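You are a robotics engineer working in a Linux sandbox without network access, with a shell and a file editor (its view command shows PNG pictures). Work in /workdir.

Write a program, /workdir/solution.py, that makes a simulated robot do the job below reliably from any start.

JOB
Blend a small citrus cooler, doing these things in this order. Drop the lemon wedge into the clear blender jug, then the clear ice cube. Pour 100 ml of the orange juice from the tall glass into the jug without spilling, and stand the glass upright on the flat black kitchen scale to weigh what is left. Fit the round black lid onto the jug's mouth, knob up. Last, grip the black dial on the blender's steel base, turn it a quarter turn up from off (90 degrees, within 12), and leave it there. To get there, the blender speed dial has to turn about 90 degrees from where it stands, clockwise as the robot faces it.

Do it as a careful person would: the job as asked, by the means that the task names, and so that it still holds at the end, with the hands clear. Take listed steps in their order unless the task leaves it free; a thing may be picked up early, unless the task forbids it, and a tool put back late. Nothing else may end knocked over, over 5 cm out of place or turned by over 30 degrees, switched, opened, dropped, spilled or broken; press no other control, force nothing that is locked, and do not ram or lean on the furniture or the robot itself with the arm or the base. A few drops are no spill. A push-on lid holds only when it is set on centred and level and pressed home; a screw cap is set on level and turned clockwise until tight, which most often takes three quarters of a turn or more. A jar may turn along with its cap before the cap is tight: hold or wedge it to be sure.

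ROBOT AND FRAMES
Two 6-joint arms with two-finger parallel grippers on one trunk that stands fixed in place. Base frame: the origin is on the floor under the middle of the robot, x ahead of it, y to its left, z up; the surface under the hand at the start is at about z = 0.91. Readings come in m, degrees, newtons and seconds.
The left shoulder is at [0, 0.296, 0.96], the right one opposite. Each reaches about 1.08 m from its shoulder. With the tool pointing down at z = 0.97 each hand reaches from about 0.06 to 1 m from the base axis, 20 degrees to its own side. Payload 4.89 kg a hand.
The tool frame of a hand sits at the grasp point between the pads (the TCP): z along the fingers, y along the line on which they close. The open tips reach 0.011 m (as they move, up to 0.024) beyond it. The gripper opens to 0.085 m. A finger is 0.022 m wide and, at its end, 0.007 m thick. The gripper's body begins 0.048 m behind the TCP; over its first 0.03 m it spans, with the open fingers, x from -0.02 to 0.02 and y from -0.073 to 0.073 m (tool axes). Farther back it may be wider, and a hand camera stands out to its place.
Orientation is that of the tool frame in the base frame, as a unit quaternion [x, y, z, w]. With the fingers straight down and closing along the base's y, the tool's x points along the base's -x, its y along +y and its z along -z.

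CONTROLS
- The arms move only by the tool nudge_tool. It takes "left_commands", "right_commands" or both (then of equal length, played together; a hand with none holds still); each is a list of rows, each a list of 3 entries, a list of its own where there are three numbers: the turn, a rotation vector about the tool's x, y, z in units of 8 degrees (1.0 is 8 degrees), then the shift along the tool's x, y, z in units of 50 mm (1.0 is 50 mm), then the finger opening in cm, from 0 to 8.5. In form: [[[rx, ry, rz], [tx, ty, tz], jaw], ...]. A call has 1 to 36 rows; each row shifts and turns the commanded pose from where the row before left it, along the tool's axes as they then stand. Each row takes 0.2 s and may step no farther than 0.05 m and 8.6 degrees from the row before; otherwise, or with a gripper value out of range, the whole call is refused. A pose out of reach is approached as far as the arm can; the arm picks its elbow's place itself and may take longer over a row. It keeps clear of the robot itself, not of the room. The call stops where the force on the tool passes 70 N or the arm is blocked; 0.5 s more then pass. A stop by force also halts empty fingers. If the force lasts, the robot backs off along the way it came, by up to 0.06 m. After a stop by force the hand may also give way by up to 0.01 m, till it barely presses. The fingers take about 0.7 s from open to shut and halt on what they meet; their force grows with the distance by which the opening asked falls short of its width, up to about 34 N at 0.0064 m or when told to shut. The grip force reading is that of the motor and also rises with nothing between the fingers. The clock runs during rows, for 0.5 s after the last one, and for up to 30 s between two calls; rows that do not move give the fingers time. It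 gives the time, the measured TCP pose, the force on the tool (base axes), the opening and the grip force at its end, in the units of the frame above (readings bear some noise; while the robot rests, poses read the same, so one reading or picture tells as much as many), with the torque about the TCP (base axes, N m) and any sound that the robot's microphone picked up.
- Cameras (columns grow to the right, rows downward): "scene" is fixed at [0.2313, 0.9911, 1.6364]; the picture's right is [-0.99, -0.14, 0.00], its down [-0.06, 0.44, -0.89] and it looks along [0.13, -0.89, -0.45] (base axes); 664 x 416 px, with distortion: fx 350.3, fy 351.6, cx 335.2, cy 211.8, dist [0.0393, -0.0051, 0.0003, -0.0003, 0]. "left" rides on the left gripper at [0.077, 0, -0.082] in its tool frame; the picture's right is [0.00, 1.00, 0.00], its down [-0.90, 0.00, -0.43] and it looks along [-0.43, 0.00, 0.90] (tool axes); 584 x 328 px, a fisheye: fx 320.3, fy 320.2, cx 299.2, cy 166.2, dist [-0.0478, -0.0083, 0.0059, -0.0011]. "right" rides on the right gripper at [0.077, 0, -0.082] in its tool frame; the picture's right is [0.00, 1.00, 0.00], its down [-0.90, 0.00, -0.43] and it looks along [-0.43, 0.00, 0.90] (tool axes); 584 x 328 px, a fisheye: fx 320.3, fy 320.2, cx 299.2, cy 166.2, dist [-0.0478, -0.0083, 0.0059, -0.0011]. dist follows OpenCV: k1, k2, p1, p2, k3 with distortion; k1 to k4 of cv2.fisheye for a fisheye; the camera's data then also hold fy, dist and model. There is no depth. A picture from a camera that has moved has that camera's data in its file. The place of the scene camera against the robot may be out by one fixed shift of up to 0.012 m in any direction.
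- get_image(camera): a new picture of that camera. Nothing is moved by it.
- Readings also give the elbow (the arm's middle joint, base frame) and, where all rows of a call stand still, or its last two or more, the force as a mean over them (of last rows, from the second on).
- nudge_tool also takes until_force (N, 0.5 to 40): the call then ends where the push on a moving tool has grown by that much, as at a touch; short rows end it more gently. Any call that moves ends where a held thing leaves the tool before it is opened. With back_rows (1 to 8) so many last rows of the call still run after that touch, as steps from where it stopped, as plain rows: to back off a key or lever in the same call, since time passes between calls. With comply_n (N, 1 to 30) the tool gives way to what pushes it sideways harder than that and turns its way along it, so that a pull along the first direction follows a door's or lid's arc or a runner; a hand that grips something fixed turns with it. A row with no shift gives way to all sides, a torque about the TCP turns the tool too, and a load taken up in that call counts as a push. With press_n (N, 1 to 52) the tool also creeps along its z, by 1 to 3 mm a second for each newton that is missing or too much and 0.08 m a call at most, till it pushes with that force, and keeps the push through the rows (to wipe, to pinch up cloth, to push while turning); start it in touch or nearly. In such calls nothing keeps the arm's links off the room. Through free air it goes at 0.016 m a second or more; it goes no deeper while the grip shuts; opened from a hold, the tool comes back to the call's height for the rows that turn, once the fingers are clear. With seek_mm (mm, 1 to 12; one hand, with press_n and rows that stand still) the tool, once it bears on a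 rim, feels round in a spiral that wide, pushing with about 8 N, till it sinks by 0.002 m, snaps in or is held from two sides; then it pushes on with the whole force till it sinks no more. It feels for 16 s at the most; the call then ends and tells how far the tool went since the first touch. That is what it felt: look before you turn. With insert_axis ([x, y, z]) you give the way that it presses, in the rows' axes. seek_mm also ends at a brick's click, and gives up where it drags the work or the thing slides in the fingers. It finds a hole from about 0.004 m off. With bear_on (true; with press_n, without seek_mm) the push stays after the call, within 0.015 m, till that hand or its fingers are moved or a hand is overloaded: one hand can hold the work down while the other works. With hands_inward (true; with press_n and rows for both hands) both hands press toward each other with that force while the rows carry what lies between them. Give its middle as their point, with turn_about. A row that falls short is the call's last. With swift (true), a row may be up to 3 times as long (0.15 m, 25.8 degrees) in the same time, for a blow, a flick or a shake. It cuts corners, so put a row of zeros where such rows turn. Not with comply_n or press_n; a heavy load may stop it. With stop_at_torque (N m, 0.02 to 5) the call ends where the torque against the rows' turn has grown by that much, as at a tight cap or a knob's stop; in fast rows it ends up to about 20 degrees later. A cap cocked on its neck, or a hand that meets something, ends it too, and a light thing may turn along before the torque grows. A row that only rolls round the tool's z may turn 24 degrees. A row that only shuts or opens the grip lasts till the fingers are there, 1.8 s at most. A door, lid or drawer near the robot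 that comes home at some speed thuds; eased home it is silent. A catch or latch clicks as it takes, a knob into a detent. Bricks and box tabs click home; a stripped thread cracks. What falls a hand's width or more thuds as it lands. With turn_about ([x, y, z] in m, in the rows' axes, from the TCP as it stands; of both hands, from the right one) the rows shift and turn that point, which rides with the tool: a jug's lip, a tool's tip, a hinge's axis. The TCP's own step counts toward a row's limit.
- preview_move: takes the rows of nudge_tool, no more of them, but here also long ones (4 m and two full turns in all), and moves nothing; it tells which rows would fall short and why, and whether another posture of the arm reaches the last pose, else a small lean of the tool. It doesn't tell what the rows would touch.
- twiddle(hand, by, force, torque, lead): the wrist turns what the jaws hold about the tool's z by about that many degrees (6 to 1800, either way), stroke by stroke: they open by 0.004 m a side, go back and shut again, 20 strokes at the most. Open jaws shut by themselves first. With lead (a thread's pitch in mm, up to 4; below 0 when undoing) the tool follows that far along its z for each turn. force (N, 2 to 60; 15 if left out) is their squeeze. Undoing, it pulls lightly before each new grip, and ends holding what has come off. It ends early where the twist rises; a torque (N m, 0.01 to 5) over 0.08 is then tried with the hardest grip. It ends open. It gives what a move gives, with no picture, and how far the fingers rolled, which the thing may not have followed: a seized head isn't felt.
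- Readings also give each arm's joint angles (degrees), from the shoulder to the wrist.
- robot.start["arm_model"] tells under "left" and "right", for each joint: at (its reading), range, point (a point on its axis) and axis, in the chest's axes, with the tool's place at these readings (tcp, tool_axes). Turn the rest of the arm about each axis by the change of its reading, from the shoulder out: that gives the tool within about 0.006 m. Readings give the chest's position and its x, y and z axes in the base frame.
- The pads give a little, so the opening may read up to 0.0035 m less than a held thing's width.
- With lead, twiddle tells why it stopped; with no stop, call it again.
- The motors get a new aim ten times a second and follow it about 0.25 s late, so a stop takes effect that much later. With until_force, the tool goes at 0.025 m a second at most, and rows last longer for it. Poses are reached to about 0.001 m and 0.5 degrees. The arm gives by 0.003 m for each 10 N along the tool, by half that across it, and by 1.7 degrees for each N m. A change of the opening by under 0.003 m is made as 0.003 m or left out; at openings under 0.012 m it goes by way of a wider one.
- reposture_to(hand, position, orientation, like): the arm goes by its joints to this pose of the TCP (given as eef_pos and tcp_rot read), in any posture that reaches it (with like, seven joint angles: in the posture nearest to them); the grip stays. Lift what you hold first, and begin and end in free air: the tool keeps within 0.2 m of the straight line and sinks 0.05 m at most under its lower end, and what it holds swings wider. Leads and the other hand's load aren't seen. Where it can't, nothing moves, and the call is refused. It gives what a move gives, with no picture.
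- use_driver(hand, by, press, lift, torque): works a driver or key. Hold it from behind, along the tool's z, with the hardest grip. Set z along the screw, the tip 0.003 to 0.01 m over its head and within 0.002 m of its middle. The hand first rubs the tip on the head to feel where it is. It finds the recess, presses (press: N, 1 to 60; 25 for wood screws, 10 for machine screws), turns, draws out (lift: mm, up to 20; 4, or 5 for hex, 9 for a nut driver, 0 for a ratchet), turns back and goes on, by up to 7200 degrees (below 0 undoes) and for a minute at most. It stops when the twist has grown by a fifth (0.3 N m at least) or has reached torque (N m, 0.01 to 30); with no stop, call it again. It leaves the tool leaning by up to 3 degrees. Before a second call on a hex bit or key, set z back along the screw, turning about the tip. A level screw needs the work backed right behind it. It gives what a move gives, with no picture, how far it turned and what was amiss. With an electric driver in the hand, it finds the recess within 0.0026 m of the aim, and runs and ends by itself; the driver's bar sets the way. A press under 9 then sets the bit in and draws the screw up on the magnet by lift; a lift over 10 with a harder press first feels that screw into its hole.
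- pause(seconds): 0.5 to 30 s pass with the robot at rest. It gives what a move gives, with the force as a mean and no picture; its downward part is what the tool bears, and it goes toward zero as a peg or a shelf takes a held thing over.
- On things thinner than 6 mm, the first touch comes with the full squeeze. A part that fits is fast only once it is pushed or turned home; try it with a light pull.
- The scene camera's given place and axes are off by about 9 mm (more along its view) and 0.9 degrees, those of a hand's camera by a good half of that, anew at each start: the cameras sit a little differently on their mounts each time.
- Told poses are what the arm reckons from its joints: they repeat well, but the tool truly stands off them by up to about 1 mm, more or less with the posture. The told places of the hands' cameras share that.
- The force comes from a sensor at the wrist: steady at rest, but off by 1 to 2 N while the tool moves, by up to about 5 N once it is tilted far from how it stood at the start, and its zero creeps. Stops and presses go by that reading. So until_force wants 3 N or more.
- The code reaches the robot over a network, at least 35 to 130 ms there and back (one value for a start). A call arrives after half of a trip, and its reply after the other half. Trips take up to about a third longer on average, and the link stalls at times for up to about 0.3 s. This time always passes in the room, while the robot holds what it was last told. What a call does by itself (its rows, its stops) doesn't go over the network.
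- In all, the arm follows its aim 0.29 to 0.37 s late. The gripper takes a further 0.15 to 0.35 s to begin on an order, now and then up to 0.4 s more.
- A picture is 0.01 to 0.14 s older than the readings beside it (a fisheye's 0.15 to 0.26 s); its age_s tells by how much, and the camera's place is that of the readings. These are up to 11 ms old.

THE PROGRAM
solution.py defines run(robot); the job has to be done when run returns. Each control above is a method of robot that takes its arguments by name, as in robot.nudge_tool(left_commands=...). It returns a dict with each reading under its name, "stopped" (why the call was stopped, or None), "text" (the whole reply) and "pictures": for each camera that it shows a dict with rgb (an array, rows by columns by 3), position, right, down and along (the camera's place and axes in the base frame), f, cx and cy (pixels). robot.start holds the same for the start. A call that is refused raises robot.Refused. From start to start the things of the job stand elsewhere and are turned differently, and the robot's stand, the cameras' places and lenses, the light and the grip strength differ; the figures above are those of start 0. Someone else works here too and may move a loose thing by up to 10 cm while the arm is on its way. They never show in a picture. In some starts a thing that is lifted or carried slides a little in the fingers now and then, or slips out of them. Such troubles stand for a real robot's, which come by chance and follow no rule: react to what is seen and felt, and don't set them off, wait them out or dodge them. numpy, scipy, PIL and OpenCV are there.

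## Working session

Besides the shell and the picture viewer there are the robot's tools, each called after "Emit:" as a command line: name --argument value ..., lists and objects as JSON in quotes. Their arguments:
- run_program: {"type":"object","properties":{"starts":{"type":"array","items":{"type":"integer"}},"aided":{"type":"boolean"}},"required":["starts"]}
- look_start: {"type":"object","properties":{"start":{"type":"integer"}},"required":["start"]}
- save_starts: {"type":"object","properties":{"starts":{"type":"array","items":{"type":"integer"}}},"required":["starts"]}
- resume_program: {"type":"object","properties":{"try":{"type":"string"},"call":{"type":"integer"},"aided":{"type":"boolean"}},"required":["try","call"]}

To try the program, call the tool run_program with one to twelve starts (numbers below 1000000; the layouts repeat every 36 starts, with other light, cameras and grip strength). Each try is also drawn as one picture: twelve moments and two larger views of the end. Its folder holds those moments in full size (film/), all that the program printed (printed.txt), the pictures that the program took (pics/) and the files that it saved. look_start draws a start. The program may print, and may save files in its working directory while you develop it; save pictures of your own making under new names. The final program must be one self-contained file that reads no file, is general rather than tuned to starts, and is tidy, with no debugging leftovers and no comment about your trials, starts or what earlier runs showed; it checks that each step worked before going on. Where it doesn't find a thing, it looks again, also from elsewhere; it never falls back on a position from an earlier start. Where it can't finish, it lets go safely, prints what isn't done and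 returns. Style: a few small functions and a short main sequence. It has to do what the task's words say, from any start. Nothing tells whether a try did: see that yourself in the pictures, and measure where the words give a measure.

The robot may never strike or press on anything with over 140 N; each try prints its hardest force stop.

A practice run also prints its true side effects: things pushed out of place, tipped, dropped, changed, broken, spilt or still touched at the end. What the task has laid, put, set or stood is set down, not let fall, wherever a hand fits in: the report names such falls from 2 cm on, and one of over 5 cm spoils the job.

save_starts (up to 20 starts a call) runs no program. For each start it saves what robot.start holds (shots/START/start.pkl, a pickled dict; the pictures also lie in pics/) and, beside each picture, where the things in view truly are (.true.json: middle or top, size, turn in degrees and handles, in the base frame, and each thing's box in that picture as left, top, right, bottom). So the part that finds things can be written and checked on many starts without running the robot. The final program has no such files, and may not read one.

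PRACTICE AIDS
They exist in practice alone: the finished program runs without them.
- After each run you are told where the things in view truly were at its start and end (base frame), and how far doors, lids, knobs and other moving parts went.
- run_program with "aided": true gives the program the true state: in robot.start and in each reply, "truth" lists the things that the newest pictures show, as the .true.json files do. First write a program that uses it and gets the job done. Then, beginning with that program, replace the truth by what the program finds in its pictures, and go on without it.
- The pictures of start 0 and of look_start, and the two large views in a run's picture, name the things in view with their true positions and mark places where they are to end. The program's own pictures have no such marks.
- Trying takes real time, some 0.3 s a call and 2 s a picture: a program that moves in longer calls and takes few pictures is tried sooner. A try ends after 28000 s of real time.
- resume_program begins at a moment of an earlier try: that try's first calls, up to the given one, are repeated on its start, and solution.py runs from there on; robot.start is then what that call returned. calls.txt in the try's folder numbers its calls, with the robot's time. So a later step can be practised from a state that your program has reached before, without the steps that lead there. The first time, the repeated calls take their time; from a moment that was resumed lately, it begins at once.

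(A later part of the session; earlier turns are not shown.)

Emit:
resume_program --try "051_start755" --call 89

```text
start 755: the program ran to its end; ended at 97 s after 3 calls; force stops 0; side effects: none; picture: runs/057_start755/film.png
truly, at the start (base frame, m): lemon wedge middle [0.364, -0.021, 0.918]; blender jug middle [0.55, -0.005, 1.163], turned -90.0 degrees; ice cube middle [0.343, -0.08, 0.922], turned 110.0 degrees; tall glass middle [0.519, -0.16, 0.985], turned 80.0 degrees; kitchen scale pan top [0.546, -0.3, 0.928], turned -90.0 degrees; blender lid middle [0.397, 0.307, 0.929], turned -116.0 degrees; blender speed dial middle [0.457, 0.02, 0.995], turned to 0.0 degrees (shut 0.0, open 120.0); kitchen scale middle [0.528, -0.3, 0.919], turned -90.0 degrees; kitchen scale tare button middle [0.442, -0.355, 0.929], slid to -0.0 (shut 0.0, open 0.002); blender drive middle [0.55, 0.02, 1.056], turned to 0.0 degrees (shut 0.0, open 180.0); blender middle [0.55, 0.02, 0.985], turned -90.0 degrees; blender cord middle [0.78, -0.08, 0.949]; blender plug middle [0.917, -0.15, 1.08], turned -90.0 degrees
truly, at the end (base frame, m): lemon wedge middle [0.558, 0.05, 1.102]; blender jug middle [0.55, -0.005, 1.163], turned -90.0 degrees; ice cube middle [0.548, -0.012, 1.1], turned 140.0 degrees; tall glass middle [0.519, -0.16, 0.985], turned 80.0 degrees; kitchen scale pan top [0.546, -0.3, 0.928], turned -90.0 degrees; blender lid middle [0.397, 0.307, 0.929], turned -116.0 degrees; blender speed dial middle [0.457, 0.02, 0.995], turned to 0.0 degrees (shut 0.0, open 120.0); kettle lid middle [0.669, 0.435, 1.125], turned to -0.0 degrees (shut 0.0, open 82.0); blender drive middle [0.55, 0.02, 1.056], turned to 0.0 degrees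 (shut 0.0, open 180.0); enamel mug middle [0.4, 0.535, 0.95], turned -90.0 degrees
truly, parts that move: blender speed dial turns from 0 (shut) to 120 (open) degrees: 0 at the start, 0 to 0 on the way, 0 at the end; kitchen scale tare button slides from 0 (shut) to 2 (open) mm: -0 at the start, -0 to -0 on the way, -0 at the end; blender drive turns from 0 (shut) to 180 (open) degrees: 0 at the start, 0 to 0 on the way, 0 at the end; kettle lid turns from 0 (shut) to 82 (open) degrees: -0 at the start, -0 to -0 on the way, -0 at the end; kettle switch turns from 0 (shut) to 14 (open) degrees: 0 at the start, 0 to 0 on the way, 0 at the end; bottle cooler door turns from 0 (shut) to 112 (open) degrees: 0 at the start, 0 to 0 on the way, 0 at the end
```

```bash
cd /workdir; cp dev/final_a.py solution.py; cmp solution.py dev/final_a.py && echo restored; wc -l solution.py
```

```text
restored
1267 solution.py
```

View /workdir/dev/s733.png

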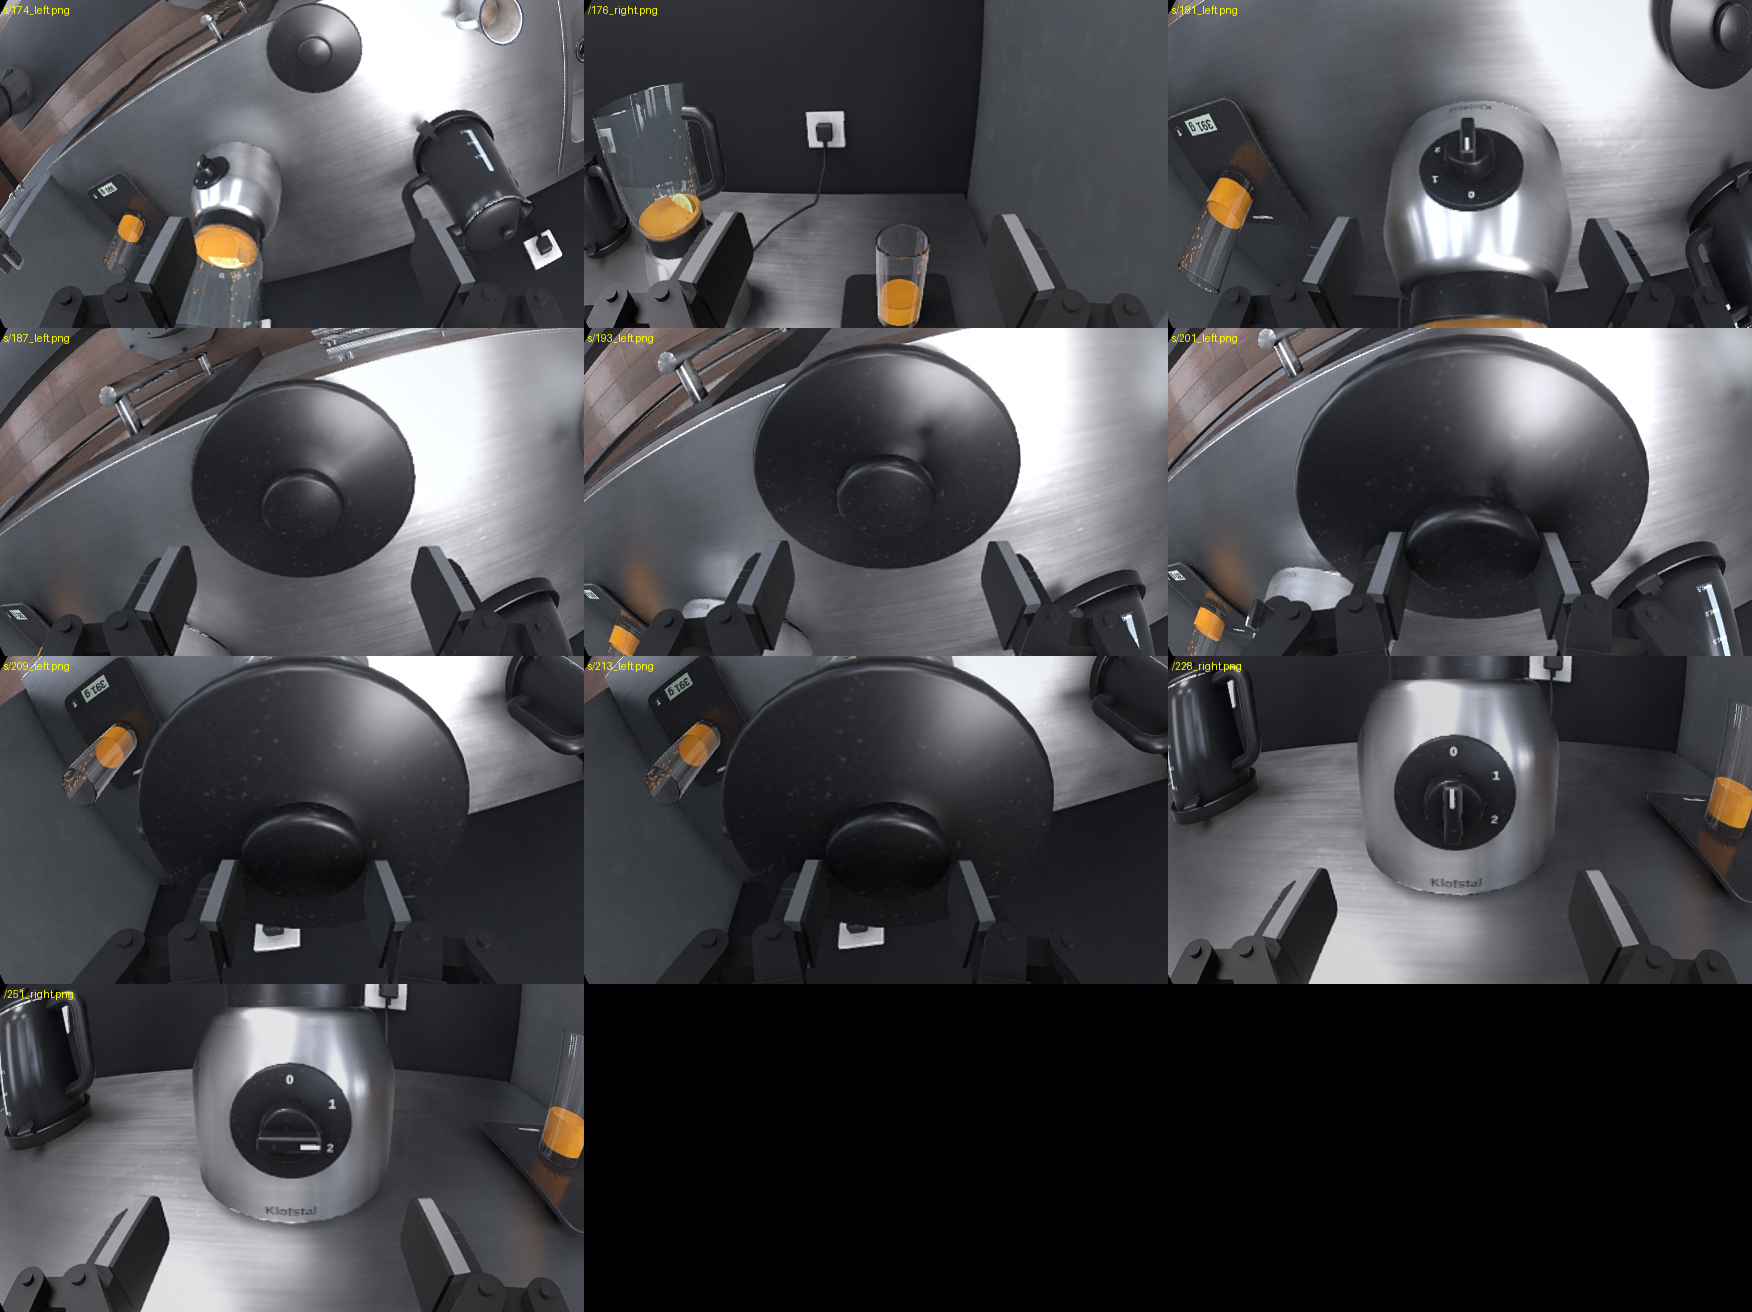

